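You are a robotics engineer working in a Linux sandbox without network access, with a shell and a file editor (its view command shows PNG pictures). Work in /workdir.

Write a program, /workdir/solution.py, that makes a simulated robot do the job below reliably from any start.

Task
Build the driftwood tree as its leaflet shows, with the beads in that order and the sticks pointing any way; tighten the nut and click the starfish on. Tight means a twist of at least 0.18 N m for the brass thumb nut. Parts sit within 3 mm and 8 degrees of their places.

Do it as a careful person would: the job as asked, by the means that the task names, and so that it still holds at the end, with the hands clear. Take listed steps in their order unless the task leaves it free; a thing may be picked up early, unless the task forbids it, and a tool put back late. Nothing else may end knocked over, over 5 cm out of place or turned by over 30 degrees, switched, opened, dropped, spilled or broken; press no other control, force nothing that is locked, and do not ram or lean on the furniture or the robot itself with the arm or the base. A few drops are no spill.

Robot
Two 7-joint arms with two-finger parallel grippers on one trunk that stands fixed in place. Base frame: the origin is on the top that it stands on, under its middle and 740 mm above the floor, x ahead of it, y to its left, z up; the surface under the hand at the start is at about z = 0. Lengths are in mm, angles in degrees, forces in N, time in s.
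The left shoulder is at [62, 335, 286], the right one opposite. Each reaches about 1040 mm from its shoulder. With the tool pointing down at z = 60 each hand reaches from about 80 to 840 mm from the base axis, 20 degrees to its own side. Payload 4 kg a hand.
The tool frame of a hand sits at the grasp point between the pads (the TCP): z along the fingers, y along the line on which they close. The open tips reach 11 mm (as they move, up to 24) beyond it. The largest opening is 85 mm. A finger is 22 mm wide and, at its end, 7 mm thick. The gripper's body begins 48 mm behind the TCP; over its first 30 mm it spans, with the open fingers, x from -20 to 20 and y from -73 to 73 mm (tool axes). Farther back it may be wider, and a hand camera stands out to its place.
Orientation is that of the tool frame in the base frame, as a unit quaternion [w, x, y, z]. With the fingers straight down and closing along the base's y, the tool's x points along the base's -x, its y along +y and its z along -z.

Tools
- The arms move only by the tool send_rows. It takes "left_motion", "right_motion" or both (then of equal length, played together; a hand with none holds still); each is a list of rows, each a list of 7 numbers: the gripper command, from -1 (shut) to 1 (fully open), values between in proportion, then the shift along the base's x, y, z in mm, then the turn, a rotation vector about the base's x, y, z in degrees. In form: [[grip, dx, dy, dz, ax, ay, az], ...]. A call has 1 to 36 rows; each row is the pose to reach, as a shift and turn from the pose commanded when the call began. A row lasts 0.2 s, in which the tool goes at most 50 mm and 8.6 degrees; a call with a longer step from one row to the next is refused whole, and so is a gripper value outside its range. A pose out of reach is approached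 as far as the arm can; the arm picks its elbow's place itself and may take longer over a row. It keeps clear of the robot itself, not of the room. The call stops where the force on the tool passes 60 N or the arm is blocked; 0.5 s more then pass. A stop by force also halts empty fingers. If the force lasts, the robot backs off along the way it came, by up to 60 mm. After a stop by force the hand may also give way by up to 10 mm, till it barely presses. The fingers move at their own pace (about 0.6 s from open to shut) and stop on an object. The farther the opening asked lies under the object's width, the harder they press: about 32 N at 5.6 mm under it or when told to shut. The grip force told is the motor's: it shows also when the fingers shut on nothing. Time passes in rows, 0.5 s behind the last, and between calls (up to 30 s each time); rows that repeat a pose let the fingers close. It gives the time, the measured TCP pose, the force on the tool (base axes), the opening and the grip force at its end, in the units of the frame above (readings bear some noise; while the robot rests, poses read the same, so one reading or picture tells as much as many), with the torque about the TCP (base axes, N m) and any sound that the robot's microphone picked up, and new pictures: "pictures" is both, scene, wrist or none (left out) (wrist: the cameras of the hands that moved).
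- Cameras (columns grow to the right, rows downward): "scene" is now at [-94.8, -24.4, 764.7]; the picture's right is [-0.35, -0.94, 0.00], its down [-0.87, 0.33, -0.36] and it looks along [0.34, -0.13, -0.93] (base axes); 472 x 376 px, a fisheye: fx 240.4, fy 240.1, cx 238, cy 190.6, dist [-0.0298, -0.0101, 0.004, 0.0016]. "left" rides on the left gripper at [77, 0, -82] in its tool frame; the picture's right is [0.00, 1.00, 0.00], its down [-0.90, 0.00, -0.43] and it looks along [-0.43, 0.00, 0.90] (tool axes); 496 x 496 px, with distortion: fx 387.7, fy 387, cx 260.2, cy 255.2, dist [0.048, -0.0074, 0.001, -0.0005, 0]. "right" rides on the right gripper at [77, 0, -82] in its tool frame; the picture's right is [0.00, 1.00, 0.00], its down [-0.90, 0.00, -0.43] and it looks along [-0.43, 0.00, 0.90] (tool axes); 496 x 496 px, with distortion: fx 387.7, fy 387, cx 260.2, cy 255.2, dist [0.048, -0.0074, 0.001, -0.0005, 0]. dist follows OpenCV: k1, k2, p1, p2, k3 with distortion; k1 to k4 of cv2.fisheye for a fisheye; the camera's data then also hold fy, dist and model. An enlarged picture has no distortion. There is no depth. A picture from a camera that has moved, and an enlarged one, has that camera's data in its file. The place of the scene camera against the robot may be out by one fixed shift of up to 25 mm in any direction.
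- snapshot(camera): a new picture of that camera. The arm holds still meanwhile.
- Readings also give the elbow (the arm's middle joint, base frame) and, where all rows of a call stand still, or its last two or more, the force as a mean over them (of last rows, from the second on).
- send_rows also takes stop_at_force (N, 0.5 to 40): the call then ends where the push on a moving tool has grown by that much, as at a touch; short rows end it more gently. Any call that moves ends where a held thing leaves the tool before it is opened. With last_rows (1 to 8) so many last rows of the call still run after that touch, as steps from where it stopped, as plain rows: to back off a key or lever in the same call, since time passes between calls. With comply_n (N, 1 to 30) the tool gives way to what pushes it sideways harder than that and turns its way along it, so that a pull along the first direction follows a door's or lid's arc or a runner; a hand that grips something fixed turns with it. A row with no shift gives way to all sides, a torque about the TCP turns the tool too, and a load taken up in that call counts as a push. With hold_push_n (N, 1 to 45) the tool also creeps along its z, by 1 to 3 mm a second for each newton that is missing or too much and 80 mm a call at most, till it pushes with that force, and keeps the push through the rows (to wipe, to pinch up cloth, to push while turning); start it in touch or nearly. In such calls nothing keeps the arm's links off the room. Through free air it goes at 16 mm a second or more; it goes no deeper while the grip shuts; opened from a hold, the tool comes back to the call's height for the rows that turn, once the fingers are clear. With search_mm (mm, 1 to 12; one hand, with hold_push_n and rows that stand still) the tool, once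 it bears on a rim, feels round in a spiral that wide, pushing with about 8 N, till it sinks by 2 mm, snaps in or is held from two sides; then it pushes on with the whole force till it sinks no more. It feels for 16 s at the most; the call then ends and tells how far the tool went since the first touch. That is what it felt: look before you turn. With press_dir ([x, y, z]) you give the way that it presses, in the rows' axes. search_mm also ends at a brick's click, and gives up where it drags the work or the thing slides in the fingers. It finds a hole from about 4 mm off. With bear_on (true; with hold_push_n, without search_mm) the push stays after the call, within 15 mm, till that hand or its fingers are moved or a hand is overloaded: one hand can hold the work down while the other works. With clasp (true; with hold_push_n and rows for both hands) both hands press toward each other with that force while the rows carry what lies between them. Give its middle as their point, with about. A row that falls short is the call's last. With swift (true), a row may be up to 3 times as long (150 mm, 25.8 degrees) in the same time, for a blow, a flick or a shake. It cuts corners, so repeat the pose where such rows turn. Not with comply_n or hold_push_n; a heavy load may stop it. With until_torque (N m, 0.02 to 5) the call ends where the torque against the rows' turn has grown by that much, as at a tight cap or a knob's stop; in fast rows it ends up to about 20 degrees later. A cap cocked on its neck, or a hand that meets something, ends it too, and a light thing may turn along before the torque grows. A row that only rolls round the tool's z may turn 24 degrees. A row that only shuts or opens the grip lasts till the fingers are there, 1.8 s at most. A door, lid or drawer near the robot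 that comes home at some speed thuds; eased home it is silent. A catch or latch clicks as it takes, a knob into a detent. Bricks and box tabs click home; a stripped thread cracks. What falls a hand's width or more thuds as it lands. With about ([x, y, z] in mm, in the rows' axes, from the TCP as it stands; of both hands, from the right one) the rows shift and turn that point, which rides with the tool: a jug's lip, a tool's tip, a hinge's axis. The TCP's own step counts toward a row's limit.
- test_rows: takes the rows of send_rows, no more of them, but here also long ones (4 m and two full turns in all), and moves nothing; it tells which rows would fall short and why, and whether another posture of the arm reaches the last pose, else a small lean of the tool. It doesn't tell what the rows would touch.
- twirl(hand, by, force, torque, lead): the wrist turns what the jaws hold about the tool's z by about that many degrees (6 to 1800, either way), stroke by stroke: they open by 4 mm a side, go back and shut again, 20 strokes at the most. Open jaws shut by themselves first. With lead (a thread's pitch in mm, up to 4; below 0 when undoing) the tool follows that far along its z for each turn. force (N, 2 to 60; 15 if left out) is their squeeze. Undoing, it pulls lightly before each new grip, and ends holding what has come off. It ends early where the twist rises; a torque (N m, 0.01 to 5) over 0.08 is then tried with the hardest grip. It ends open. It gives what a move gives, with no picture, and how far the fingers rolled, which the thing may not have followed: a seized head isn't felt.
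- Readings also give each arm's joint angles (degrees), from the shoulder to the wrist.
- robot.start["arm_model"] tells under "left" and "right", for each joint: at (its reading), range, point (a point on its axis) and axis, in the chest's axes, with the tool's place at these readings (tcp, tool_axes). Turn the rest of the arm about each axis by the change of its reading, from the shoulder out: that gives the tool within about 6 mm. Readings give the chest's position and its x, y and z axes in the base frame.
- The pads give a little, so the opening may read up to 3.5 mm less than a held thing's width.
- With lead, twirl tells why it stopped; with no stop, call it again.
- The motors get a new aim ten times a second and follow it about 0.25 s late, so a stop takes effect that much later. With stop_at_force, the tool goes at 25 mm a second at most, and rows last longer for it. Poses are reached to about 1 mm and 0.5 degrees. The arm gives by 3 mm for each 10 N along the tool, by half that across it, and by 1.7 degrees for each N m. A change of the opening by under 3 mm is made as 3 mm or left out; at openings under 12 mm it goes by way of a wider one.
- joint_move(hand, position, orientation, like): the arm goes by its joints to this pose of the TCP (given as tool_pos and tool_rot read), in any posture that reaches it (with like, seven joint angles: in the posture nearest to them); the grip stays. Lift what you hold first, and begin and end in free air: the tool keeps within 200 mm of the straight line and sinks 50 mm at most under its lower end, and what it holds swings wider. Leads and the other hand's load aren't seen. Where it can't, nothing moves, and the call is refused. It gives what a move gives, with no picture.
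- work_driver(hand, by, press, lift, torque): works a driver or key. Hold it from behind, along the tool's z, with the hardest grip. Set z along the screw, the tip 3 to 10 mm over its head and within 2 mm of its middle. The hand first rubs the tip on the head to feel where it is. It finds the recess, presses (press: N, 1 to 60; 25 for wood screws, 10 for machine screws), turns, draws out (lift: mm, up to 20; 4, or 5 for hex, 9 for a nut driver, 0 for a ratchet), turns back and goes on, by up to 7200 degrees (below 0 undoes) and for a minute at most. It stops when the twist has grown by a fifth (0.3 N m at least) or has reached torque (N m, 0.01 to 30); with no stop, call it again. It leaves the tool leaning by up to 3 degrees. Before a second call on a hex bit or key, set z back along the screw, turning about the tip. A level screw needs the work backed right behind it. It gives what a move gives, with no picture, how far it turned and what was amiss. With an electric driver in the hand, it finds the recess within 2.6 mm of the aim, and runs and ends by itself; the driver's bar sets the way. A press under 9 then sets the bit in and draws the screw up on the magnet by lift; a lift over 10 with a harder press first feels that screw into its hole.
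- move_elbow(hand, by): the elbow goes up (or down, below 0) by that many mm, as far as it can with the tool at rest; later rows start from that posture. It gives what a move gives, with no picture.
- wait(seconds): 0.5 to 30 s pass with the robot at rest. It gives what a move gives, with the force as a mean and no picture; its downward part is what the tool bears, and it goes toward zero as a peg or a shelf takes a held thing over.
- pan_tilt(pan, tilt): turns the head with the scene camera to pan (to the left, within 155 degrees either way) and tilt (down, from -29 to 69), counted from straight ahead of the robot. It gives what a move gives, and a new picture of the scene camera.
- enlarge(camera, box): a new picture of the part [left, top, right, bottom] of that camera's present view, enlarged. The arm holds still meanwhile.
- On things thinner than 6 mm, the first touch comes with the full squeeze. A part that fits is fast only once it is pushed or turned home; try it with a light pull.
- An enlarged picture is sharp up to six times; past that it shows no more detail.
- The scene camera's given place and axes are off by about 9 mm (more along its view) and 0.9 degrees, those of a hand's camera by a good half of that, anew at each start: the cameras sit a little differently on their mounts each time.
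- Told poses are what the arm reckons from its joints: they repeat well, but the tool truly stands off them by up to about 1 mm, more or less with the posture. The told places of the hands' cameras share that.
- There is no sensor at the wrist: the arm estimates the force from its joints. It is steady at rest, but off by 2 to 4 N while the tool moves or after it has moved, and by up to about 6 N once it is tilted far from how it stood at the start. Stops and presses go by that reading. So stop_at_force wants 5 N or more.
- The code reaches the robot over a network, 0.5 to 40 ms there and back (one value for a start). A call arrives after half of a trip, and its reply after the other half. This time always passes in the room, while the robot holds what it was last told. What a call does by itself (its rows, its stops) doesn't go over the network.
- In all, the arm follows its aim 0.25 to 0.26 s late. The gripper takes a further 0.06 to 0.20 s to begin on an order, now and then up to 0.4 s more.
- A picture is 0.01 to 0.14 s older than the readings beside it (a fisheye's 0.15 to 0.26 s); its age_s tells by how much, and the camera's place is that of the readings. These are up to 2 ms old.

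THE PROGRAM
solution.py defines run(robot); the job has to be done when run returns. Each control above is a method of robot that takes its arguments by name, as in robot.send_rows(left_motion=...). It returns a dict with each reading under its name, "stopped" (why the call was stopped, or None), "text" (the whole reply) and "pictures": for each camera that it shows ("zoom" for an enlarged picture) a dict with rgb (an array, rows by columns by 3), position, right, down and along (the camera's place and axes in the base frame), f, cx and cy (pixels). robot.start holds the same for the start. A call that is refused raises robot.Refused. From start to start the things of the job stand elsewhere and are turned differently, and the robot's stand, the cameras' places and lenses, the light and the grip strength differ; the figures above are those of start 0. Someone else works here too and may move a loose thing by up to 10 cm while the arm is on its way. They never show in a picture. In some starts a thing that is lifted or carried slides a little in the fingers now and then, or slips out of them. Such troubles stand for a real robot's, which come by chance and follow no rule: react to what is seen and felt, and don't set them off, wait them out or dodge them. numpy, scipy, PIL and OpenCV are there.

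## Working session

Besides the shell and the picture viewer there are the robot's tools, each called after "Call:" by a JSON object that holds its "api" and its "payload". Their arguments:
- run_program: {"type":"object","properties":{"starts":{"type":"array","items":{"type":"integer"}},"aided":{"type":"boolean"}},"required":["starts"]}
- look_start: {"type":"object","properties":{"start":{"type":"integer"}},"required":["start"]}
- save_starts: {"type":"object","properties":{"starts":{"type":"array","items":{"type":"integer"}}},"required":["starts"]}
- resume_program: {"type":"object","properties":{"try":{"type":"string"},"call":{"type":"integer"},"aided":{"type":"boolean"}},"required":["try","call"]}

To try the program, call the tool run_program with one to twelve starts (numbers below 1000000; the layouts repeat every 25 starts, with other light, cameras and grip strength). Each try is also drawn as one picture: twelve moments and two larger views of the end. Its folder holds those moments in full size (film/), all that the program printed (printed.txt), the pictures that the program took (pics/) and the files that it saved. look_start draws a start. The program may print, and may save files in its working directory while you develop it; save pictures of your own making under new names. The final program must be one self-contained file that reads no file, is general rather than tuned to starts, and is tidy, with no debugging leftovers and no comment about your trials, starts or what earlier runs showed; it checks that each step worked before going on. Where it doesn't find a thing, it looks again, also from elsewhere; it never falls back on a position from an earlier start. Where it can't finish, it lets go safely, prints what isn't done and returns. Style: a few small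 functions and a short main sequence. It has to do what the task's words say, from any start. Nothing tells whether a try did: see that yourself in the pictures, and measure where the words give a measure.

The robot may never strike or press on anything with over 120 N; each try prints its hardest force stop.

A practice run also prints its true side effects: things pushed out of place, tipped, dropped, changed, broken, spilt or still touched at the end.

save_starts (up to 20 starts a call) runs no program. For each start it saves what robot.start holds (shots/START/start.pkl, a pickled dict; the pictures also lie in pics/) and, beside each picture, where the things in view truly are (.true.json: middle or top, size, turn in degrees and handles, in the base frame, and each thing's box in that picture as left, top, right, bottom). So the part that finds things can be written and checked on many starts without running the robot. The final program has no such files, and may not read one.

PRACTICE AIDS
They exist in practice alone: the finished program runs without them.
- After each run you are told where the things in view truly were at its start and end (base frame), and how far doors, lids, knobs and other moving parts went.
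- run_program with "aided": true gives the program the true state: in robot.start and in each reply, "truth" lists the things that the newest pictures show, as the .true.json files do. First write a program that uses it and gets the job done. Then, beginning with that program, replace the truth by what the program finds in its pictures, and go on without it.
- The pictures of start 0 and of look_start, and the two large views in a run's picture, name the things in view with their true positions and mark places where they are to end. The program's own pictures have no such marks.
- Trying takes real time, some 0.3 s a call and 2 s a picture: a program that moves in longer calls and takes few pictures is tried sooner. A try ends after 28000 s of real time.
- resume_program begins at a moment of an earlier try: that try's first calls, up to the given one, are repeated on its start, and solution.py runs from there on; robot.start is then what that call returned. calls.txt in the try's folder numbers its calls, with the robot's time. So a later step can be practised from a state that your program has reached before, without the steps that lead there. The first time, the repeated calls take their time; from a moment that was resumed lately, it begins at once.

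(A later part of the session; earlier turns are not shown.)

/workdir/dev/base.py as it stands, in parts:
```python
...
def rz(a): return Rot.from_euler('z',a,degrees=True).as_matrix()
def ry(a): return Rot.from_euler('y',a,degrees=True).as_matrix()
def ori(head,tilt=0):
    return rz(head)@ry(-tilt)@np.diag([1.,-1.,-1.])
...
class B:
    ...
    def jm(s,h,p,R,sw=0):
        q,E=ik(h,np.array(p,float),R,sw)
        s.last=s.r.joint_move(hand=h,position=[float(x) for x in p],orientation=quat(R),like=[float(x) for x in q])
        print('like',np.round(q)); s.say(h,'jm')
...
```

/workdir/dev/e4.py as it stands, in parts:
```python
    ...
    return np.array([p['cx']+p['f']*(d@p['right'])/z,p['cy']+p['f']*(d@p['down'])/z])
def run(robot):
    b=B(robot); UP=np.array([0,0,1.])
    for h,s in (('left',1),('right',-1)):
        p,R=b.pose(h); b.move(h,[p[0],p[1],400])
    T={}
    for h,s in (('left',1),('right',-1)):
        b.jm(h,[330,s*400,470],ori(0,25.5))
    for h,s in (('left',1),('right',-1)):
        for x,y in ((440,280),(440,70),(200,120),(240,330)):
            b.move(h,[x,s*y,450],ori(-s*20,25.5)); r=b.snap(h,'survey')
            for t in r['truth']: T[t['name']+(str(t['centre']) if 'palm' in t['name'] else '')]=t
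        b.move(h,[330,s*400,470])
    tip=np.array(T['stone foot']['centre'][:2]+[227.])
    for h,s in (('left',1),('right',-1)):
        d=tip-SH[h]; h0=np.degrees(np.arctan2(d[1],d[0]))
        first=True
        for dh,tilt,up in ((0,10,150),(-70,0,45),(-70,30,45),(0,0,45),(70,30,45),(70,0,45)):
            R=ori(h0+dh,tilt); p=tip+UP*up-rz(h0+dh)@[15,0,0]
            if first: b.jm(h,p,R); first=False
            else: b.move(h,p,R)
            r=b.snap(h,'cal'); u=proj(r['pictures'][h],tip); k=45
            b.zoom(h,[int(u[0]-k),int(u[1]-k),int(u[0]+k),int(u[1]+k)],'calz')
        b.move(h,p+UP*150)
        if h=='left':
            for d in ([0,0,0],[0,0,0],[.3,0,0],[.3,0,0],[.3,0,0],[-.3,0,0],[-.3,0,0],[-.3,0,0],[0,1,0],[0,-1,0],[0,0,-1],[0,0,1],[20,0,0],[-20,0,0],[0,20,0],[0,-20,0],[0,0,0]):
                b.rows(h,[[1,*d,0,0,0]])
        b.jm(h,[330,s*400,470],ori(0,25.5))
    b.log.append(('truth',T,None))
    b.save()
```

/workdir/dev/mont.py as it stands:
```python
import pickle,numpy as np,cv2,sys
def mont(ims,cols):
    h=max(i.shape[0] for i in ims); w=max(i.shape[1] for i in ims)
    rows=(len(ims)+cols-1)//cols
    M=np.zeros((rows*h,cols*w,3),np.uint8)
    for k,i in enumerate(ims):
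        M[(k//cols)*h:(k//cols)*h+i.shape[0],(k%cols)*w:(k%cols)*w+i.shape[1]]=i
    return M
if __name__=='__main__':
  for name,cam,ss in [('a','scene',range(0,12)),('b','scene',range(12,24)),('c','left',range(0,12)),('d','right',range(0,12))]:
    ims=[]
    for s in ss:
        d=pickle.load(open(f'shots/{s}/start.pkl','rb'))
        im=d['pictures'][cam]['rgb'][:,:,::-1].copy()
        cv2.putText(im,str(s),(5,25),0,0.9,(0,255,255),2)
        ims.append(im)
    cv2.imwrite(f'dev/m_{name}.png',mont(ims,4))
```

```bash
cd /workdir; grep -B1 '^rows' runs/007_start1/printed.txt | grep -v '|' | cut -c1-75; python3 - <<'E'
import pickle,sys,cv2
sys.path.insert(0,'dev')
from mont import mont
L=pickle.load(open('runs/007_start1/log.pkl','rb'))
g=lambda r:list(r['pictures'].values())[0]['rgb'][:,:,::-1]
a=mont([g(r) for t,r,_ in L if t=='survey'],4)
b=mont([cv2.resize(g(r),(330,330),interpolation=cv2.INTER_AREA) for t,r,_ in L if t=='calz'],6)
import numpy as np
cv2.imwrite('dev/m.png',np.vstack([a[:,:1980],b]))
E
```

```text
mv err [ 0.2  0.4 -0.5] 0.11 t 51.7 [158.2, 51.0, 421.5] F [-0.4, -0.2, -0.
rows t 52.4 [158.1, 50.8, 421.3] F [-0.4, -0.2, -0.5] T [0.07, 0.12, -0.04]
rows t 53.1 [158.0, 50.9, 421.3] F [-0.4, -0.2, -0.5] T [0.06, 0.12, -0.04]
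rows t 53.8 [158.0, 50.9, 421.4] F [-0.4, -0.2, -0.5] T [0.07, 0.11, -0.03]
rows t 54.5 [158.0, 50.9, 421.4] F [-0.4, -0.2, -0.5] T [0.06, 0.11, -0.04]
rows t 55.2 [158.0, 50.9, 421.4] F [-0.4, -0.2, -0.5] T [0.06, 0.12, -0.03]
rows t 55.9 [158.0, 50.9, 421.4] F [-0.4, -0.2, -0.5] T [0.06, 0.12, -0.03]
rows t 56.6 [158.0, 50.9, 421.4] F [-0.4, -0.2, -0.5] T [0.06, 0.12, -0.04]
rows t 57.3 [158.0, 50.9, 421.4] F [-0.4, -0.2, -0.5] T [0.07, 0.12, -0.03]
rows t 58.0 [157.5, 51.9, 421.3] F [-0.6, -0.2, -0.7] T [0.13, 0.09, 0.0] w
rows t 58.8 [157.6, 51.9, 421.3] F [-0.6, -0.2, -0.7] T [0.12, 0.09, 0.0] w
rows t 59.5 [157.9, 51.2, 420.2] F [-1.0, 0.0, -0.4] T [0.13, 0.02, -0.02] 
rows t 60.2 [158.1, 51.0, 422.1] F [-0.4, 0.2, -0.6] T [0.13, 0.15, -0.04] 
rows t 60.9 [177.7, 50.7, 421.1] F [-1.3, -0.6, -0.5] T [0.25, -0.23, 0.17]
rows t 61.7 [157.6, 51.0, 421.8] F [1.7, -0.2, 0.4] T [0.03, 0.13, 0.01] w 
rows t 62.5 [156.9, 71.3, 421.5] F [0.6, -1.8, -0.9] T [0.32, -0.03, 0.0] w
rows t 63.2 [156.7, 51.0, 421.5] F [-0.6, 0.8, -0.4] T [-0.03, -0.07, -0.09
rows t 63.9 [157.0, 51.3, 421.4] F [-0.6, 0.8, -0.3] T [-0.02, -0.1, -0.08]
```

View /workdir/dev/m.png

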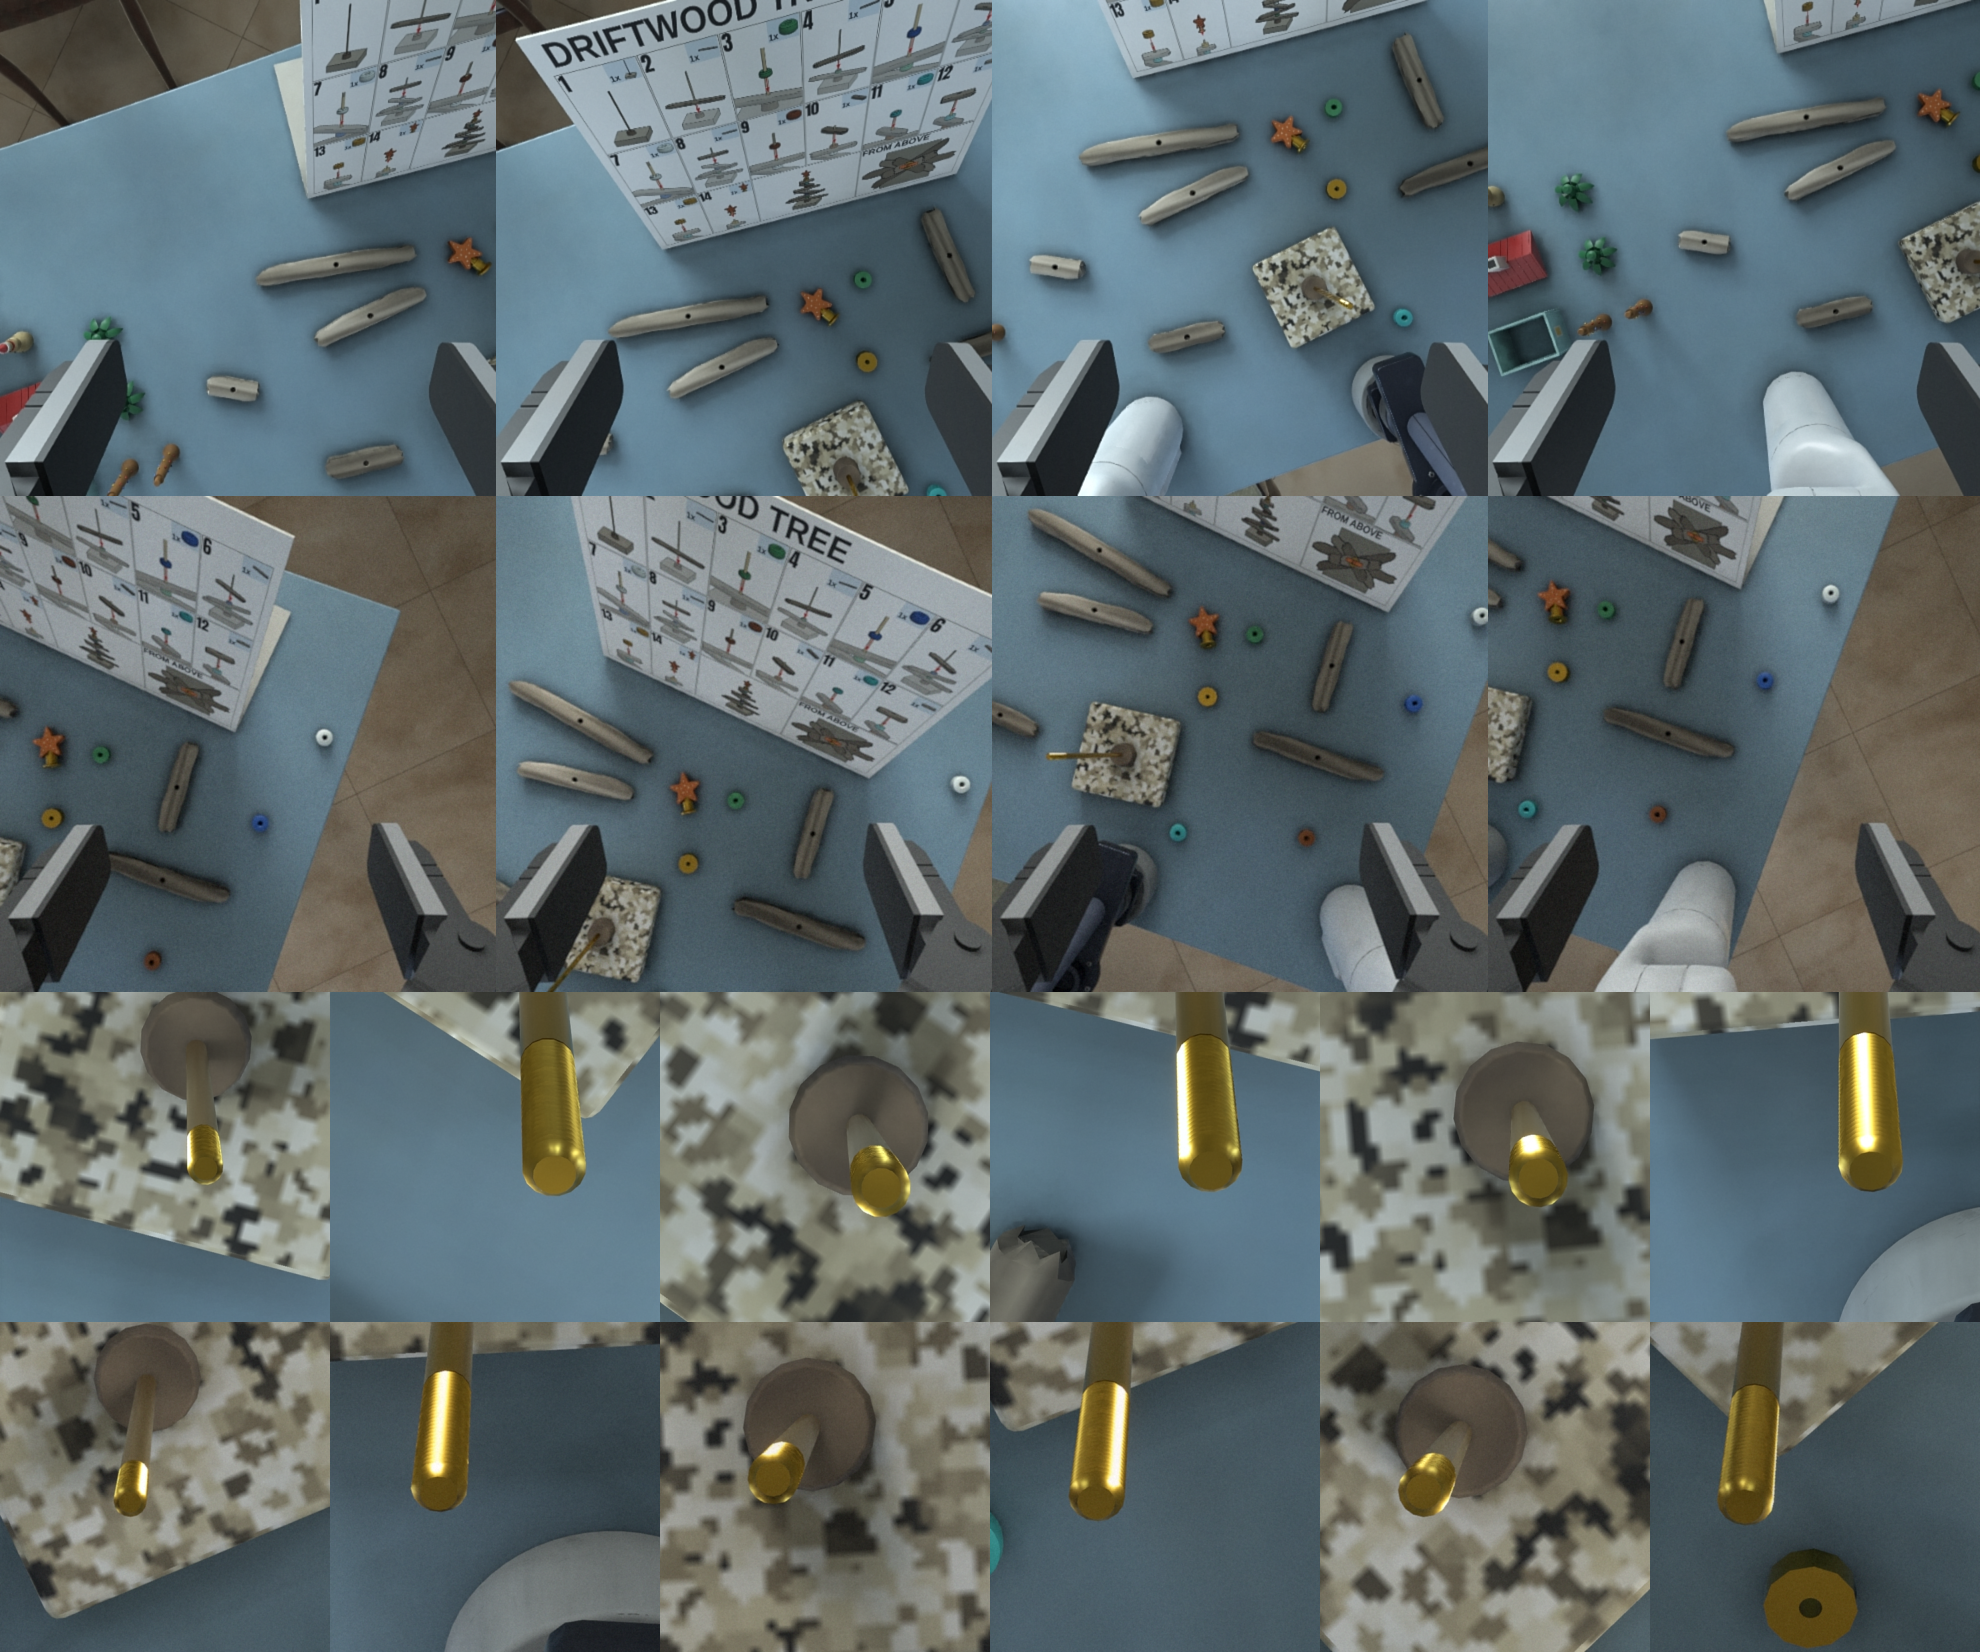

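```bash
cd /workdir
python3 - <<'E'
s=open('dev/e4.py').read()
a=s.index("        if h=='left':"); b=s.index("        b.jm(h,[330,s*400,470],ori(0,25.5))\n    b.log")
s=s[:a]+s[b:]
s=s.replace("def run(robot):","def print(*a): pass\ndef run(robot):")
open('dev/e4.py','w').write(s)
E
cat dev/base.py dev/e4.py > solution.py
```

```text
(no output)
```

Call:
{"api": "run_program", "payload": {"starts": [100,102,103,104,105,106,107,108,109,110,111,112], "aided": true}}

```text
start 100: the program ran to its end; ended at 75 s after 62 calls; force stops 0; side effects: none; picture: runs/008_start100/film.png
truly, at the start (base frame, mm): stone foot middle [306.0, -57.0, 114.0], turned -87.0 degrees; longest driftwood stick middle [452.0, 123.0, 8.0], turned -81.0 degrees; green sea glass bead middle [451.0, -472.0, 6.0], turned -167.0 degrees; long driftwood stick middle [175.0, -268.0, 8.0], turned 85.0 degrees; blue sea glass bead middle [370.0, -381.0, 6.0], turned 43.0 degrees; longish driftwood stick middle [190.0, 49.0, 8.0], turned -97.0 degrees; white sea glass bead middle [436.0, -225.0, 6.0], turned 9.0 degrees; shortish driftwood stick middle [352.0, -302.0, 8.0], turned 152.0 degrees; brown sea glass bead middle [357.0, -450.0, 6.0], turned 146.0 degrees; short driftwood stick middle [350.0, 241.0, 8.0], turned -74.0 degrees; shortest driftwood stick middle [152.0, 192.0, 8.0], turned 46.0 degrees; brass thumb nut middle [465.0, -66.0, 6.0], turned 88.0 degrees; starfish topper middle [521.0, -385.0, 8.0], turned -97.0 degrees; driftwood tree leaflet middle [637.0, -60.0, 133.0], turned -89.0 degrees; palm crown middle [445.0, 419.0, 15.0], turned -90.0 degrees; palm trunk middle [260.0, 385.0, 37.0], turned -90.0 degrees
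truly, at the end (base frame, mm): stone foot middle [306.0, -57.0, 114.0], turned -87.0 degrees; longest driftwood stick middle [452.0, 123.0, 8.0], turned -81.0 degrees; green sea glass bead middle [451.0, -472.0, 6.0], turned -167.0 degrees; long driftwood stick middle [175.0, -268.0, 8.0], turned 85.0 degrees; blue sea glass bead middle [370.0, -381.0, 6.0], turned 43.0 degrees; longish driftwood stick middle [190.0, 49.0, 8.0], turned -97.0 degrees; white sea glass bead middle [436.0, -225.0, 6.0], turned 9.0 degrees; shortish driftwood stick middle [352.0, -302.0, 8.0], turned 152.0 degrees; brown sea glass bead middle [357.0, -450.0, 6.0], turned 146.0 degrees; short driftwood stick middle [350.0, 241.0, 8.0], turned -74.0 degrees; teal sea glass bead middle [208.0, -399.0, 6.0], turned -93.0 degrees; shortest driftwood stick middle [152.0, 192.0, 8.0], turned 46.0 degrees; brass thumb nut middle [465.0, -66.0, 6.0], turned 88.0 degrees; starfish topper middle [521.0, -385.0, 8.0], turned -97.0 degrees; palm trunk middle [260.0, 385.0, 37.0], turned -90.0 degrees; palm trunk middle [260.0, 445.0, 37.0], turned -90.0 degrees

start 102: the program ran to its end; ended at 74 s after 62 calls; force stops 0; side effects: none; picture: runs/008_start102/film.png
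truly, at the start (base frame, mm): stone foot middle [315.0, -27.0, 114.0], turned -49.0 degrees; longest driftwood stick middle [508.0, 240.0, 8.0], turned 163.0 degrees; long driftwood stick middle [294.0, -342.0, 8.0], turned 102.0 degrees; longish driftwood stick middle [277.0, 289.0, 8.0], turned -4.0 degrees; white sea glass bead middle [472.0, -298.0, 6.0], turned -178.0 degrees; shortish driftwood stick middle [142.0, -27.0, 8.0], turned -88.0 degrees; brown sea glass bead middle [558.0, -348.0, 6.0], turned 103.0 degrees; short driftwood stick middle [468.0, 98.0, 8.0], turned -73.0 degrees; teal sea glass bead middle [400.0, -341.0, 6.0], turned -145.0 degrees; shortest driftwood stick middle [159.0, 151.0, 8.0], turned -64.0 degrees; brass thumb nut middle [330.0, 145.0, 6.0], turned 64.0 degrees; starfish topper middle [427.0, -230.0, 8.0], turned -120.0 degrees; driftwood tree leaflet middle [631.0, -63.0, 133.0], turned -90.0 degrees
truly, at the end (base frame, mm): stone foot middle [315.0, -27.0, 114.0], turned -49.0 degrees; longest driftwood stick middle [508.0, 240.0, 8.0], turned 163.0 degrees; green sea glass bead middle [152.0, -332.0, 6.0], turned -167.0 degrees; long driftwood stick middle [294.0, -342.0, 8.0], turned 102.0 degrees; blue sea glass bead middle [175.0, -179.0, 6.0], turned -27.0 degrees; longish driftwood stick middle [277.0, 289.0, 8.0], turned -4.0 degrees; white sea glass bead middle [472.0, -298.0, 6.0], turned -178.0 degrees; shortish driftwood stick middle [142.0, -27.0, 8.0], turned -88.0 degrees; brown sea glass bead middle [558.0, -348.0, 6.0], turned 103.0 degrees; short driftwood stick middle [468.0, 98.0, 8.0], turned -73.0 degrees; teal sea glass bead middle [400.0, -341.0, 6.0], turned -145.0 degrees; shortest driftwood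 stick middle [159.0, 151.0, 8.0], turned -64.0 degrees; brass thumb nut middle [330.0, 145.0, 6.0], turned 64.0 degrees; starfish topper middle [427.0, -230.0, 8.0], turned -120.0 degrees; palm trunk middle [260.0, 435.0, 37.0], turned -90.0 degrees

start 103: the program ran to its end; ended at 76 s after 62 calls; force stops 0; side effects: none; picture: runs/008_start103/film.png
truly, at the start (base frame, mm): stone foot middle [325.0, -62.0, 114.0], turned -91.0 degrees; longest driftwood stick middle [458.0, 162.0, 8.0], turned 96.0 degrees; green sea glass bead middle [468.0, -160.0, 6.0], turned 46.0 degrees; long driftwood stick middle [261.0, -288.0, 8.0], turned -93.0 degrees; blue sea glass bead middle [580.0, -467.0, 6.0], turned -31.0 degrees; longish driftwood stick middle [89.0, 158.0, 8.0], turned -179.0 degrees; white sea glass bead middle [443.0, -335.0, 6.0], turned 6.0 degrees; shortish driftwood stick middle [430.0, -403.0, 8.0], turned -16.0 degrees; short driftwood stick middle [311.0, 116.0, 8.0], turned -84.0 degrees; teal sea glass bead middle [486.0, -96.0, 6.0], turned 173.0 degrees; shortest driftwood stick middle [94.0, 33.0, 8.0], turned -116.0 degrees; brass thumb nut middle [164.0, -181.0, 6.0], turned 178.0 degrees; starfish topper middle [359.0, -222.0, 8.0], turned 155.0 degrees; driftwood tree leaflet middle [631.0, -90.0, 133.0], turned -90.0 degrees
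truly, at the end (base frame, mm): stone foot middle [325.0, -62.0, 114.0], turned -91.0 degrees; longest driftwood stick middle [458.0, 162.0, 8.0], turned 96.0 degrees; green sea glass bead middle [468.0, -160.0, 6.0], turned 46.0 degrees; long driftwood stick middle [261.0, -288.0, 8.0], turned -93.0 degrees; blue sea glass bead middle [580.0, -467.0, 6.0], turned -31.0 degrees; longish driftwood stick middle [89.0, 158.0, 8.0], turned -179.0 degrees; white sea glass bead middle [443.0, -335.0, 6.0], turned 6.0 degrees; shortish driftwood stick middle [430.0, -403.0, 8.0], turned -16.0 degrees; brown sea glass bead middle [176.0, -264.0, 6.0], turned -150.0 degrees; short driftwood stick middle [311.0, 116.0, 8.0], turned -84.0 degrees; teal sea glass bead middle [486.0, -96.0, 6.0], turned 173.0 degrees; shortest driftwood stick middle [94.0, 33.0, 8.0], turned -116.0 degrees; brass thumb nut middle [164.0, -181.0, 6.0], turned 178.0 degrees; starfish topper middle [359.0, -222.0, 8.0], turned 155.0 degrees; palm trunk middle [260.0, 385.0, 37.0], turned -90.0 degrees; palm trunk middle [260.0, 445.0, 37.0], turned -90.0 degrees

start 104: the program ran to its end; ended at 75 s after 62 calls; force stops 0; side effects: none; picture: runs/008_start104/film.png
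truly, at the start (base frame, mm): stone foot middle [345.0, -49.0, 114.0], turned -99.0 degrees; longest driftwood stick middle [438.0, 344.0, 8.0], turned 98.0 degrees; green sea glass bead middle [471.0, -136.0, 6.0], turned -92.0 degrees; long driftwood stick middle [214.0, -206.0, 8.0], turned 88.0 degrees; blue sea glass bead middle [446.0, -212.0, 6.0], turned -137.0 degrees; longish driftwood stick middle [236.0, 201.0, 8.0], turned 108.0 degrees; shortish driftwood stick middle [335.0, -209.0, 8.0], turned -30.0 degrees; brown sea glass bead middle [484.0, -260.0, 6.0], turned 92.0 degrees; short driftwood stick middle [331.0, 242.0, 8.0], turned -119.0 degrees; teal sea glass bead middle [418.0, 86.0, 6.0], turned 148.0 degrees; shortest driftwood stick middle [323.0, 377.0, 8.0], turned -161.0 degrees; brass thumb nut middle [489.0, 145.0, 6.0], turned -5.0 degrees; starfish topper middle [341.0, 110.0, 8.0], turned 158.0 degrees; driftwood tree leaflet middle [631.0, 10.0, 133.0], turned -90.0 degrees; palm trunk middle [260.0, 485.0, 37.0], turned -90.0 degrees; palm crown middle [445.0, 519.0, 15.0], turned -90.0 degrees
truly, at the end (base frame, mm): stone foot middle [345.0, -49.0, 114.0], turned -99.0 degrees; longest driftwood stick middle [438.0, 344.0, 8.0], turned 98.0 degrees; green sea glass bead middle [471.0, -136.0, 6.0], turned -92.0 degrees; long driftwood stick middle [214.0, -206.0, 8.0], turned 88.0 degrees; blue sea glass bead middle [446.0, -212.0, 6.0], turned -137.0 degrees; longish driftwood stick middle [236.0, 201.0, 8.0], turned 108.0 degrees; white sea glass bead middle [225.0, -31.0, 6.0], turned 131.0 degrees; shortish driftwood stick middle [335.0, -209.0, 8.0], turned -30.0 degrees; brown sea glass bead middle [484.0, -260.0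, 6.0], turned 92.0 degrees; short driftwood stick middle [331.0, 242.0, 8.0], turned -119.0 degrees; teal sea glass bead middle [418.0, 86.0, 6.0], turned 148.0 degrees; shortest driftwood stick middle [323.0, 377.0, 8.0], turned -161.0 degrees; starfish topper middle [341.0, 110.0, 8.0], turned 158.0 degrees

start 105: the program ran to its end; ended at 76 s after 62 calls; force stops 0; side effects: none; picture: runs/008_start105/film.png
truly, at the start (base frame, mm): stone foot middle [343.0, -53.0, 114.0], turned 85.0 degrees; longest driftwood stick middle [394.0, 290.0, 8.0], turned -87.0 degrees; green sea glass bead middle [477.0, -117.0, 6.0], turned -69.0 degrees; long driftwood stick middle [208.0, 74.0, 8.0], turned -98.0 degrees; longish driftwood stick middle [250.0, 261.0, 8.0], turned 162.0 degrees; white sea glass bead middle [596.0, -268.0, 6.0], turned -60.0 degrees; shortish driftwood stick middle [185.0, -203.0, 8.0], turned 152.0 degrees; brown sea glass bead middle [330.0, -216.0, 6.0], turned 16.0 degrees; short driftwood stick middle [321.0, 130.0, 8.0], turned -173.0 degrees; teal sea glass bead middle [421.0, 69.0, 6.0], turned -156.0 degrees; shortest driftwood stick middle [204.0, 418.0, 8.0], turned 88.0 degrees; brass thumb nut middle [363.0, -165.0, 6.0], turned -172.0 degrees; starfish topper middle [484.0, 286.0, 8.0], turned 42.0 degrees; driftwood tree leaflet middle [630.0, -5.0, 133.0], turned -93.0 degrees
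truly, at the end (base frame, mm): stone foot middle [343.0, -53.0, 114.0], turned 85.0 degrees; longest driftwood stick middle [394.0, 290.0, 8.0], turned -87.0 degrees; green sea glass bead middle [477.0, -117.0, 6.0], turned -69.0 degrees; long driftwood stick middle [208.0, 74.0, 8.0], turned -98.0 degrees; blue sea glass bead middle [147.0, -88.0, 6.0], turned 74.0 degrees; longish driftwood stick middle [250.0, 261.0, 8.0], turned 162.0 degrees; white sea glass bead middle [596.0, -268.0, 6.0], turned -60.0 degrees; shortish driftwood stick middle [185.0, -203.0, 8.0], turned 152.0 degrees; brown sea glass bead middle [330.0, -216.0, 6.0], turned 16.0 degrees; short driftwood stick middle [321.0, 130.0, 8.0], turned -173.0 degrees; teal sea glass bead middle [421.0, 69.0, 6.0], turned -156.0 degrees; shortest driftwood stick middle [204.0, 418.0, 8.0], turned 88.0 degrees; brass thumb nut middle [363.0, -165.0, 6.0], turned -172.0 degrees; starfish topper middle [484.0, 286.0, 8.0], turned 42.0 degrees

start 106: the program ran to its end; ended at 76 s after 62 calls; force stops 0; side effects: none; picture: runs/008_start106/film.png
truly, at the start (base frame, mm): stone foot middle [325.0, -113.0, 114.0], turned -94.0 degrees; longest driftwood stick middle [461.0, 161.0, 8.0], turned -84.0 degrees; green sea glass bead middle [398.0, -279.0, 6.0], turned -78.0 degrees; long driftwood stick middle [294.0, -337.0, 8.0], turned -112.0 degrees; blue sea glass bead middle [107.0, -159.0, 6.0], turned 128.0 degrees; longish driftwood stick middle [128.0, 133.0, 8.0], turned -119.0 degrees; white sea glass bead middle [431.0, -354.0, 6.0], turned -104.0 degrees; shortish driftwood stick middle [444.0, -51.0, 8.0], turned -77.0 degrees; brown sea glass bead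 middle [420.0, -411.0, 6.0], turned -72.0 degrees; short driftwood stick middle [312.0, 70.0, 8.0], turned -39.0 degrees; teal sea glass bead middle [459.0, -255.0, 6.0], turned -171.0 degrees; shortest driftwood stick middle [237.0, 249.0, 8.0], turned 107.0 degrees; brass thumb nut middle [503.0, -27.0, 6.0], turned -87.0 degrees; starfish topper middle [199.0, -73.0, 8.0], turned 71.0 degrees; driftwood tree leaflet middle [641.0, -59.0, 133.0], turned -91.0 degrees
truly, at the end (base frame, mm): stone foot middle [325.0, -113.0, 114.0], turned -94.0 degrees; longest driftwood stick middle [461.0, 161.0, 8.0], turned -84.0 degrees; green sea glass bead middle [398.0, -279.0, 6.0], turned -78.0 degrees; long driftwood stick middle [294.0, -337.0, 8.0], turned -112.0 degrees; blue sea glass bead middle [107.0, -159.0, 6.0], turned 128.0 degrees; longish driftwood stick middle [128.0, 133.0, 8.0], turned -119.0 degrees; white sea glass bead middle [431.0, -354.0, 6.0], turned -104.0 degrees; shortish driftwood stick middle [444.0, -51.0, 8.0], turned -77.0 degrees; brown sea glass bead middle [420.0, -411.0, 6.0], turned -72.0 degrees; short driftwood stick middle [312.0, 70.0, 8.0], turned -39.0 degrees; teal sea glass bead middle [459.0, -255.0, 6.0], turned -171.0 degrees; shortest driftwood stick middle [237.0, 249.0, 8.0], turned 107.0 degrees; brass thumb nut middle [503.0, -27.0, 6.0], turned -87.0 degrees; starfish topper middle [199.0, -73.0, 8.0], turned 71.0 degrees; palm trunk middle [260.0, 385.0, 37.0], turned -90.0 degrees; palm trunk middle [260.0, 445.0, 37.0], turned -90.0 degrees

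start 107: the program ran to its end; ended at 76 s after 62 calls; force stops 0; side effects: none; picture: runs/008_start107/film.png
truly, at the start (base frame, mm): stone foot middle [337.0, -13.0, 114.0], turned -104.0 degrees; longest driftwood stick middle [446.0, 344.0, 8.0], turned 80.0 degrees; green sea glass bead middle [435.0, -378.0, 6.0], turned 90.0 degrees; long driftwood stick middle [304.0, -226.0, 8.0], turned -90.0 degrees; blue sea glass bead middle [445.0, -299.0, 6.0], turned -37.0 degrees; longish driftwood stick middle [206.0, 204.0, 8.0], turned 64.0 degrees; white sea glass bead middle [166.0, -294.0, 6.0], turned -155.0 degrees; shortish driftwood stick middle [192.0, -83.0, 8.0], turned 85.0 degrees; brown sea glass bead middle [223.0, -258.0, 6.0], turned 5.0 degrees; short driftwood stick middle [342.0, 181.0, 8.0], turned 130.0 degrees; teal sea glass bead middle [470.0, -63.0, 6.0], turned -92.0 degrees; shortest driftwood stick middle [301.0, 339.0, 8.0], turned -25.0 degrees; brass thumb nut middle [489.0, -170.0, 6.0], turned 87.0 degrees; starfish topper middle [402.0, -221.0, 8.0], turned 75.0 degrees; driftwood tree leaflet middle [608.0, 77.0, 133.0], turned -89.0 degrees
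truly, at the end (base frame, mm): stone foot middle [337.0, -13.0, 114.0], turned -104.0 degrees; longest driftwood stick middle [446.0, 344.0, 8.0], turned 80.0 degrees; green sea glass bead middle [435.0, -378.0, 6.0], turned 90.0 degrees; long driftwood stick middle [304.0, -226.0, 8.0], turned -90.0 degrees; blue sea glass bead middle [445.0, -299.0, 6.0], turned -37.0 degrees; longish driftwood stick middle [206.0, 204.0, 8.0], turned 64.0 degrees; white sea glass bead middle [166.0, -294.0, 6.0], turned -155.0 degrees; shortish driftwood stick middle [192.0, -83.0, 8.0], turned 85.0 degrees; brown sea glass bead middle [223.0, -258.0, 6.0], turned 5.0 degrees; short driftwood stick middle [342.0, 181.0, 8.0], turned 130.0 degrees; teal sea glass bead middle [470.0, -63.0, 6.0], turned -92.0 degrees; shortest driftwood stick middle [301.0, 339.0, 8.0], turned -25.0 degrees; brass thumb nut middle [489.0, -170.0, 6.0], turned 87.0 degrees; starfish topper middle [402.0, -221.0, 8.0], turned 75.0 degrees

start 108: the program ran to its end; ended at 76 s after 62 calls; force stops 0; side effects: none; picture: runs/008_start108/film.png
truly, at the start (base frame, mm): stone foot middle [280.0, -57.0, 114.0], turned -115.0 degrees; longest driftwood stick middle [490.0, 166.0, 8.0], turned -171.0 degrees; green sea glass bead middle [491.0, -211.0, 6.0], turned 10.0 degrees; long driftwood stick middle [268.0, -277.0, 8.0], turned -92.0 degrees; blue sea glass bead middle [261.0, -409.0, 6.0], turned -115.0 degrees; longish driftwood stick middle [174.0, 126.0, 8.0], turned -111.0 degrees; white sea glass bead middle [374.0, -258.0, 6.0], turned 149.0 degrees; shortish driftwood stick middle [156.0, -284.0, 8.0], turned -85.0 degrees; brown sea glass bead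 middle [424.0, -268.0, 6.0], turned 56.0 degrees; short driftwood stick middle [283.0, 208.0, 8.0], turned 75.0 degrees; teal sea glass bead middle [509.0, -377.0, 6.0], turned 0.0 degrees; shortest driftwood stick middle [425.0, -40.0, 8.0], turned -113.0 degrees; brass thumb nut middle [321.0, -258.0, 6.0], turned -125.0 degrees; starfish topper middle [433.0, -371.0, 8.0], turned 50.0 degrees; driftwood tree leaflet middle [635.0, -160.0, 133.0], turned -90.0 degrees
truly, at the end (base frame, mm): stone foot middle [280.0, -57.0, 114.0], turned -115.0 degrees; longest driftwood stick middle [490.0, 166.0, 8.0], turned -171.0 degrees; green sea glass bead middle [491.0, -211.0, 6.0], turned 10.0 degrees; long driftwood stick middle [268.0, -277.0, 8.0], turned -92.0 degrees; blue sea glass bead middle [261.0, -409.0, 6.0], turned -115.0 degrees; longish driftwood stick middle [174.0, 126.0, 8.0], turned -111.0 degrees; white sea glass bead middle [374.0, -258.0, 6.0], turned 149.0 degrees; shortish driftwood stick middle [156.0, -284.0, 8.0], turned -85.0 degrees; brown sea glass bead middle [424.0, -268.0, 6.0], turned 56.0 degrees; short driftwood stick middle [283.0, 208.0, 8.0], turned 75.0 degrees; teal sea glass bead middle [509.0, -377.0, 6.0], turned 0.0 degrees; shortest driftwood stick middle [425.0, -40.0, 8.0], turned -113.0 degrees; brass thumb nut middle [321.0, -258.0, 6.0], turned -125.0 degrees; starfish topper middle [433.0, -371.0, 8.0], turned 50.0 degrees; palm trunk middle [260.0, 385.0, 37.0], turned -90.0 degrees; palm trunk middle [260.0, 445.0, 37.0], turned -90.0 degrees

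start 109: the program ran to its end; ended at 76 s after 62 calls; force stops 0; side effects: none; picture: runs/008_start109/film.png
truly, at the start (base frame, mm): stone foot middle [333.0, 3.0, 114.0], turned -92.0 degrees; longest driftwood stick middle [444.0, 217.0, 8.0], turned 77.0 degrees; green sea glass bead middle [440.0, -126.0, 6.0], turned 174.0 degrees; long driftwood stick middle [193.0, -225.0, 8.0], turned 85.0 degrees; blue sea glass bead middle [406.0, -343.0, 6.0], turned -167.0 degrees; longish driftwood stick middle [220.0, 290.0, 8.0], turned 47.0 degrees; shortish driftwood stick middle [522.0, -280.0, 8.0], turned -139.0 degrees; brown sea glass bead middle [333.0, -135.0, 6.0], turned 79.0 degrees; short driftwood stick middle [184.0, -31.0, 8.0], turned 72.0 degrees; teal sea glass bead middle [365.0, 120.0, 6.0], turned -85.0 degrees; shortest driftwood stick middle [275.0, 126.0, 8.0], turned 169.0 degrees; brass thumb nut middle [452.0, 25.0, 6.0], turned 10.0 degrees; starfish topper middle [315.0, -222.0, 8.0], turned -39.0 degrees; driftwood tree leaflet middle [631.0, 10.0, 133.0], turned -90.0 degrees
truly, at the end (base frame, mm): stone foot middle [333.0, 3.0, 114.0], turned -92.0 degrees; longest driftwood stick middle [444.0, 217.0, 8.0], turned 77.0 degrees; green sea glass bead middle [440.0, -126.0, 6.0], turned 174.0 degrees; long driftwood stick middle [193.0, -225.0, 8.0], turned 85.0 degrees; blue sea glass bead middle [406.0, -343.0, 6.0], turned -167.0 degrees; longish driftwood stick middle [220.0, 290.0, 8.0], turned 47.0 degrees; white sea glass bead middle [401.0, -232.0, 6.0], turned 108.0 degrees; shortish driftwood stick middle [522.0, -280.0, 8.0], turned -139.0 degrees; brown sea glass bead middle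 [333.0, -135.0, 6.0], turned 79.0 degrees; short driftwood stick middle [184.0, -31.0, 8.0], turned 72.0 degrees; teal sea glass bead middle [365.0, 120.0, 6.0], turned -85.0 degrees; shortest driftwood stick middle [275.0, 126.0, 8.0], turned 169.0 degrees; brass thumb nut middle [452.0, 25.0, 6.0], turned 10.0 degrees; starfish topper middle [315.0, -222.0, 8.0], turned -39.0 degrees

start 110: the program crashed; ended at 38 s after 23 calls; force stops 0; side effects: none; picture: runs/008_start110/film.png
truly, at the start (base frame, mm): stone foot middle [319.0, -389.0, 114.0], turned -87.0 degrees; longest driftwood stick middle [475.0, -87.0, 8.0], turned 54.0 degrees; green sea glass bead middle [347.0, -601.0, 6.0], turned 132.0 degrees; long driftwood stick middle [143.0, -633.0, 8.0], turned -154.0 degrees; blue sea glass bead middle [460.0, -415.0, 6.0], turned 23.0 degrees; longish driftwood stick middle [256.0, -179.0, 8.0], turned -86.0 degrees; white sea glass bead middle [386.0, -496.0, 6.0], turned -26.0 degrees; brown sea glass bead middle [357.0, -667.0, 6.0], turned 106.0 degrees; short driftwood stick middle [313.0, -151.0, 8.0], turned -84.0 degrees; teal sea glass bead middle [304.0, -519.0, 6.0], turned -13.0 degrees; shortest driftwood stick middle [313.0, -22.0, 8.0], turned 141.0 degrees; brass thumb nut middle [436.0, -335.0, 6.0], turned 60.0 degrees; starfish topper middle [422.0, -248.0, 8.0], turned 86.0 degrees; driftwood tree leaflet middle [598.0, -437.0, 133.0], turned -92.0 degrees; palm crown middle [445.0, 119.0, 15.0], turned -90.0 degrees; palm crown middle [350.0, 119.0, 15.0], turned -90.0 degrees
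truly, at the end (base frame, mm): stone foot middle [319.0, -389.0, 114.0], turned -87.0 degrees; longest driftwood stick middle [475.0, -87.0, 8.0], turned 54.0 degrees; green sea glass bead middle [347.0, -601.0, 6.0], turned 132.0 degrees; long driftwood stick middle [143.0, -633.0, 8.0], turned -154.0 degrees; blue sea glass bead middle [460.0, -415.0, 6.0], turned 23.0 degrees; longish driftwood stick middle [256.0, -179.0, 8.0], turned -86.0 degrees; white sea glass bead middle [386.0, -496.0, 6.0], turned -26.0 degrees; shortish driftwood stick middle [145.0, -454.0, 8.0], turned 129.0 degrees; brown sea glass bead middle [357.0, -667.0, 6.0], turned 106.0 degrees; short driftwood stick middle [313.0, -151.0, 8.0], turned -84.0 degrees; teal sea glass bead middle [304.0, -519.0, 6.0], turned -13.0 degrees; shortest driftwood stick middle [313.0, -22.0, 8.0], turned 141.0 degrees; brass thumb nut middle [436.0, -335.0, 6.0], turned 60.0 degrees; starfish topper middle [422.0, -248.0, 8.0], turned 86.0 degrees
solution.py:21: RuntimeWarning: invalid value encountered in arccos
  return SG[h]*np.r_[q1,np.degrees(np.arccos(up@fo)),q5],E
Traceback (most recent call last):
  File "solution.py", line 96, in run
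    if first: b.jm(h,p,R); first=False
              ~~~~^^^^^^^
  File "solution.py", line 56, in jm
    s.last=s.r.joint_move(hand=h,position=[float(x) for x in p],orientation=quat(R),like=[float(x) for x in q])
           ~~~~~~~~~~~~~~^^^^^^^^^^^^^^^^^^^^^^^^^^^^^^^^^^^^^^^^^^^^^^^^^^^^^^^^^^^^^^^^^^^^^^^^^^^^^^^^^^^^^^
Refused: NaN is not a number from -1000 to 1000

start 111: the program ran to its end; ended at 78 s after 62 calls; force stops 0; side effects: none; picture: runs/008_start111/film.png
truly, at the start (base frame, mm): stone foot middle [207.0, -71.0, 114.0], turned -84.0 degrees; longest driftwood stick middle [352.0, 19.0, 8.0], turned -91.0 degrees; long driftwood stick middle [250.0, -281.0, 8.0], turned 112.0 degrees; longish driftwood stick middle [281.0, 100.0, 8.0], turned -72.0 degrees; white sea glass bead middle [419.0, -138.0, 6.0], turned -109.0 degrees; shortish driftwood stick middle [376.0, -428.0, 8.0], turned 4.0 degrees; brown sea glass bead middle [436.0, -362.0, 6.0], turned -36.0 degrees; short driftwood stick middle [397.0, 234.0, 8.0], turned 59.0 degrees; shortest driftwood stick middle [154.0, 103.0, 8.0], turned -87.0 degrees; brass thumb nut middle [428.0, -44.0, 6.0], turned 59.0 degrees; starfish topper middle [616.0, -311.0, 8.0], turned -4.0 degrees; driftwood tree leaflet middle [614.0, 33.0, 133.0], turned -93.0 degrees; palm crown middle [445.0, 419.0, 15.0], turned -90.0 degrees; palm trunk middle [260.0, 385.0, 37.0], turned -90.0 degrees; palm crown middle [350.0, 419.0, 15.0], turned -90.0 degrees
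truly, at the end (base frame, mm): stone foot middle [207.0, -71.0, 114.0], turned -84.0 degrees; longest driftwood stick middle [352.0, 19.0, 8.0], turned -91.0 degrees; green sea glass bead middle [397.0, -230.0, 6.0], turned -38.0 degrees; long driftwood stick middle [250.0, -281.0, 8.0], turned 112.0 degrees; blue sea glass bead middle [337.0, -193.0, 6.0], turned 77.0 degrees; longish driftwood stick middle [281.0, 100.0, 8.0], turned -72.0 degrees; white sea glass bead middle [419.0, -138.0, 6.0], turned -109.0 degrees; shortish driftwood stick middle [376.0, -428.0, 8.0], turned 4.0 degrees; brown sea glass bead middle [436.0, -362.0, 6.0], turned -36.0 degrees; short driftwood stick middle [397.0, 234.0, 8.0], turned 59.0 degrees; teal sea glass bead middle [362.0, -303.0, 6.0], turned -176.0 degrees; shortest driftwood stick middle [154.0, 103.0, 8.0], turned -87.0 degrees; brass thumb nut middle [428.0, -44.0, 6.0], turned 59.0 degrees; starfish topper middle [616.0, -311.0, 8.0], turned -4.0 degrees; palm trunk middle [260.0, 385.0, 37.0], turned -90.0 degrees; palm trunk middle [260.0, 445.0, 37.0], turned -90.0 degrees

start 112: the program crashed; ended at 37 s after 23 calls; force stops 0; side effects: none; picture: runs/008_start112/film.png
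truly, at the start (base frame, mm): stone foot middle [194.0, -411.0, 114.0], turned -4.0 degrees; longest driftwood stick middle [422.0, -101.0, 8.0], turned 65.0 degrees; green sea glass bead middle [505.0, -619.0, 6.0], turned 164.0 degrees; long driftwood stick middle [151.0, -658.0, 8.0], turned 68.0 degrees; blue sea glass bead middle [486.0, -461.0, 6.0], turned -50.0 degrees; longish driftwood stick middle [231.0, -155.0, 8.0], turned -92.0 degrees; white sea glass bead middle [362.0, -649.0, 6.0], turned 90.0 degrees; shortish driftwood stick middle [377.0, -528.0, 8.0], turned -64.0 degrees; short driftwood stick middle [224.0, -305.0, 8.0], turned 176.0 degrees; teal sea glass bead middle [584.0, -643.0, 6.0], turned -175.0 degrees; shortest driftwood stick middle [255.0, -3.0, 8.0], turned 52.0 degrees; brass thumb nut middle [424.0, -314.0, 6.0], turned 99.0 degrees; starfish topper middle [400.0, -393.0, 8.0], turned 86.0 degrees; driftwood tree leaflet middle [631.0, -346.0, 133.0], turned -87.0 degrees; palm crown middle [445.0, 119.0, 15.0], turned -90.0 degrees; palm crown middle [350.0, 119.0, 15.0], turned -90.0 degrees
truly, at the end (base frame, mm): stone foot middle [194.0, -411.0, 114.0], turned -4.0 degrees; longest driftwood stick middle [422.0, -101.0, 8.0], turned 65.0 degrees; green sea glass bead middle [505.0, -619.0, 6.0], turned 164.0 degrees; long driftwood stick middle [151.0, -658.0, 8.0], turned 68.0 degrees; blue sea glass bead middle [486.0, -461.0, 6.0], turned -50.0 degrees; longish driftwood stick middle [231.0, -155.0, 8.0], turned -92.0 degrees; white sea glass bead middle [362.0, -649.0, 6.0], turned 90.0 degrees; shortish driftwood stick middle [377.0, -528.0, 8.0], turned -64.0 degrees; brown sea glass bead middle [304.0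, -421.0, 6.0], turned 130.0 degrees; short driftwood stick middle [224.0, -305.0, 8.0], turned 176.0 degrees; teal sea glass bead middle [584.0, -643.0, 6.0], turned -175.0 degrees; shortest driftwood stick middle [255.0, -3.0, 8.0], turned 52.0 degrees; brass thumb nut middle [424.0, -314.0, 6.0], turned 99.0 degrees; starfish topper middle [400.0, -393.0, 8.0], turned 86.0 degrees
solution.py:21: RuntimeWarning: invalid value encountered in arccos
  return SG[h]*np.r_[q1,np.degrees(np.arccos(up@fo)),q5],E
Traceback (most recent call last):
  File "solution.py", line 96, in run
    if first: b.jm(h,p,R); first=False
              ~~~~^^^^^^^
  File "solution.py", line 56, in jm
    s.last=s.r.joint_move(hand=h,position=[float(x) for x in p],orientation=quat(R),like=[float(x) for x in q])
           ~~~~~~~~~~~~~~^^^^^^^^^^^^^^^^^^^^^^^^^^^^^^^^^^^^^^^^^^^^^^^^^^^^^^^^^^^^^^^^^^^^^^^^^^^^^^^^^^^^^^
Refused: NaN is not a number from -1000 to 1000
```

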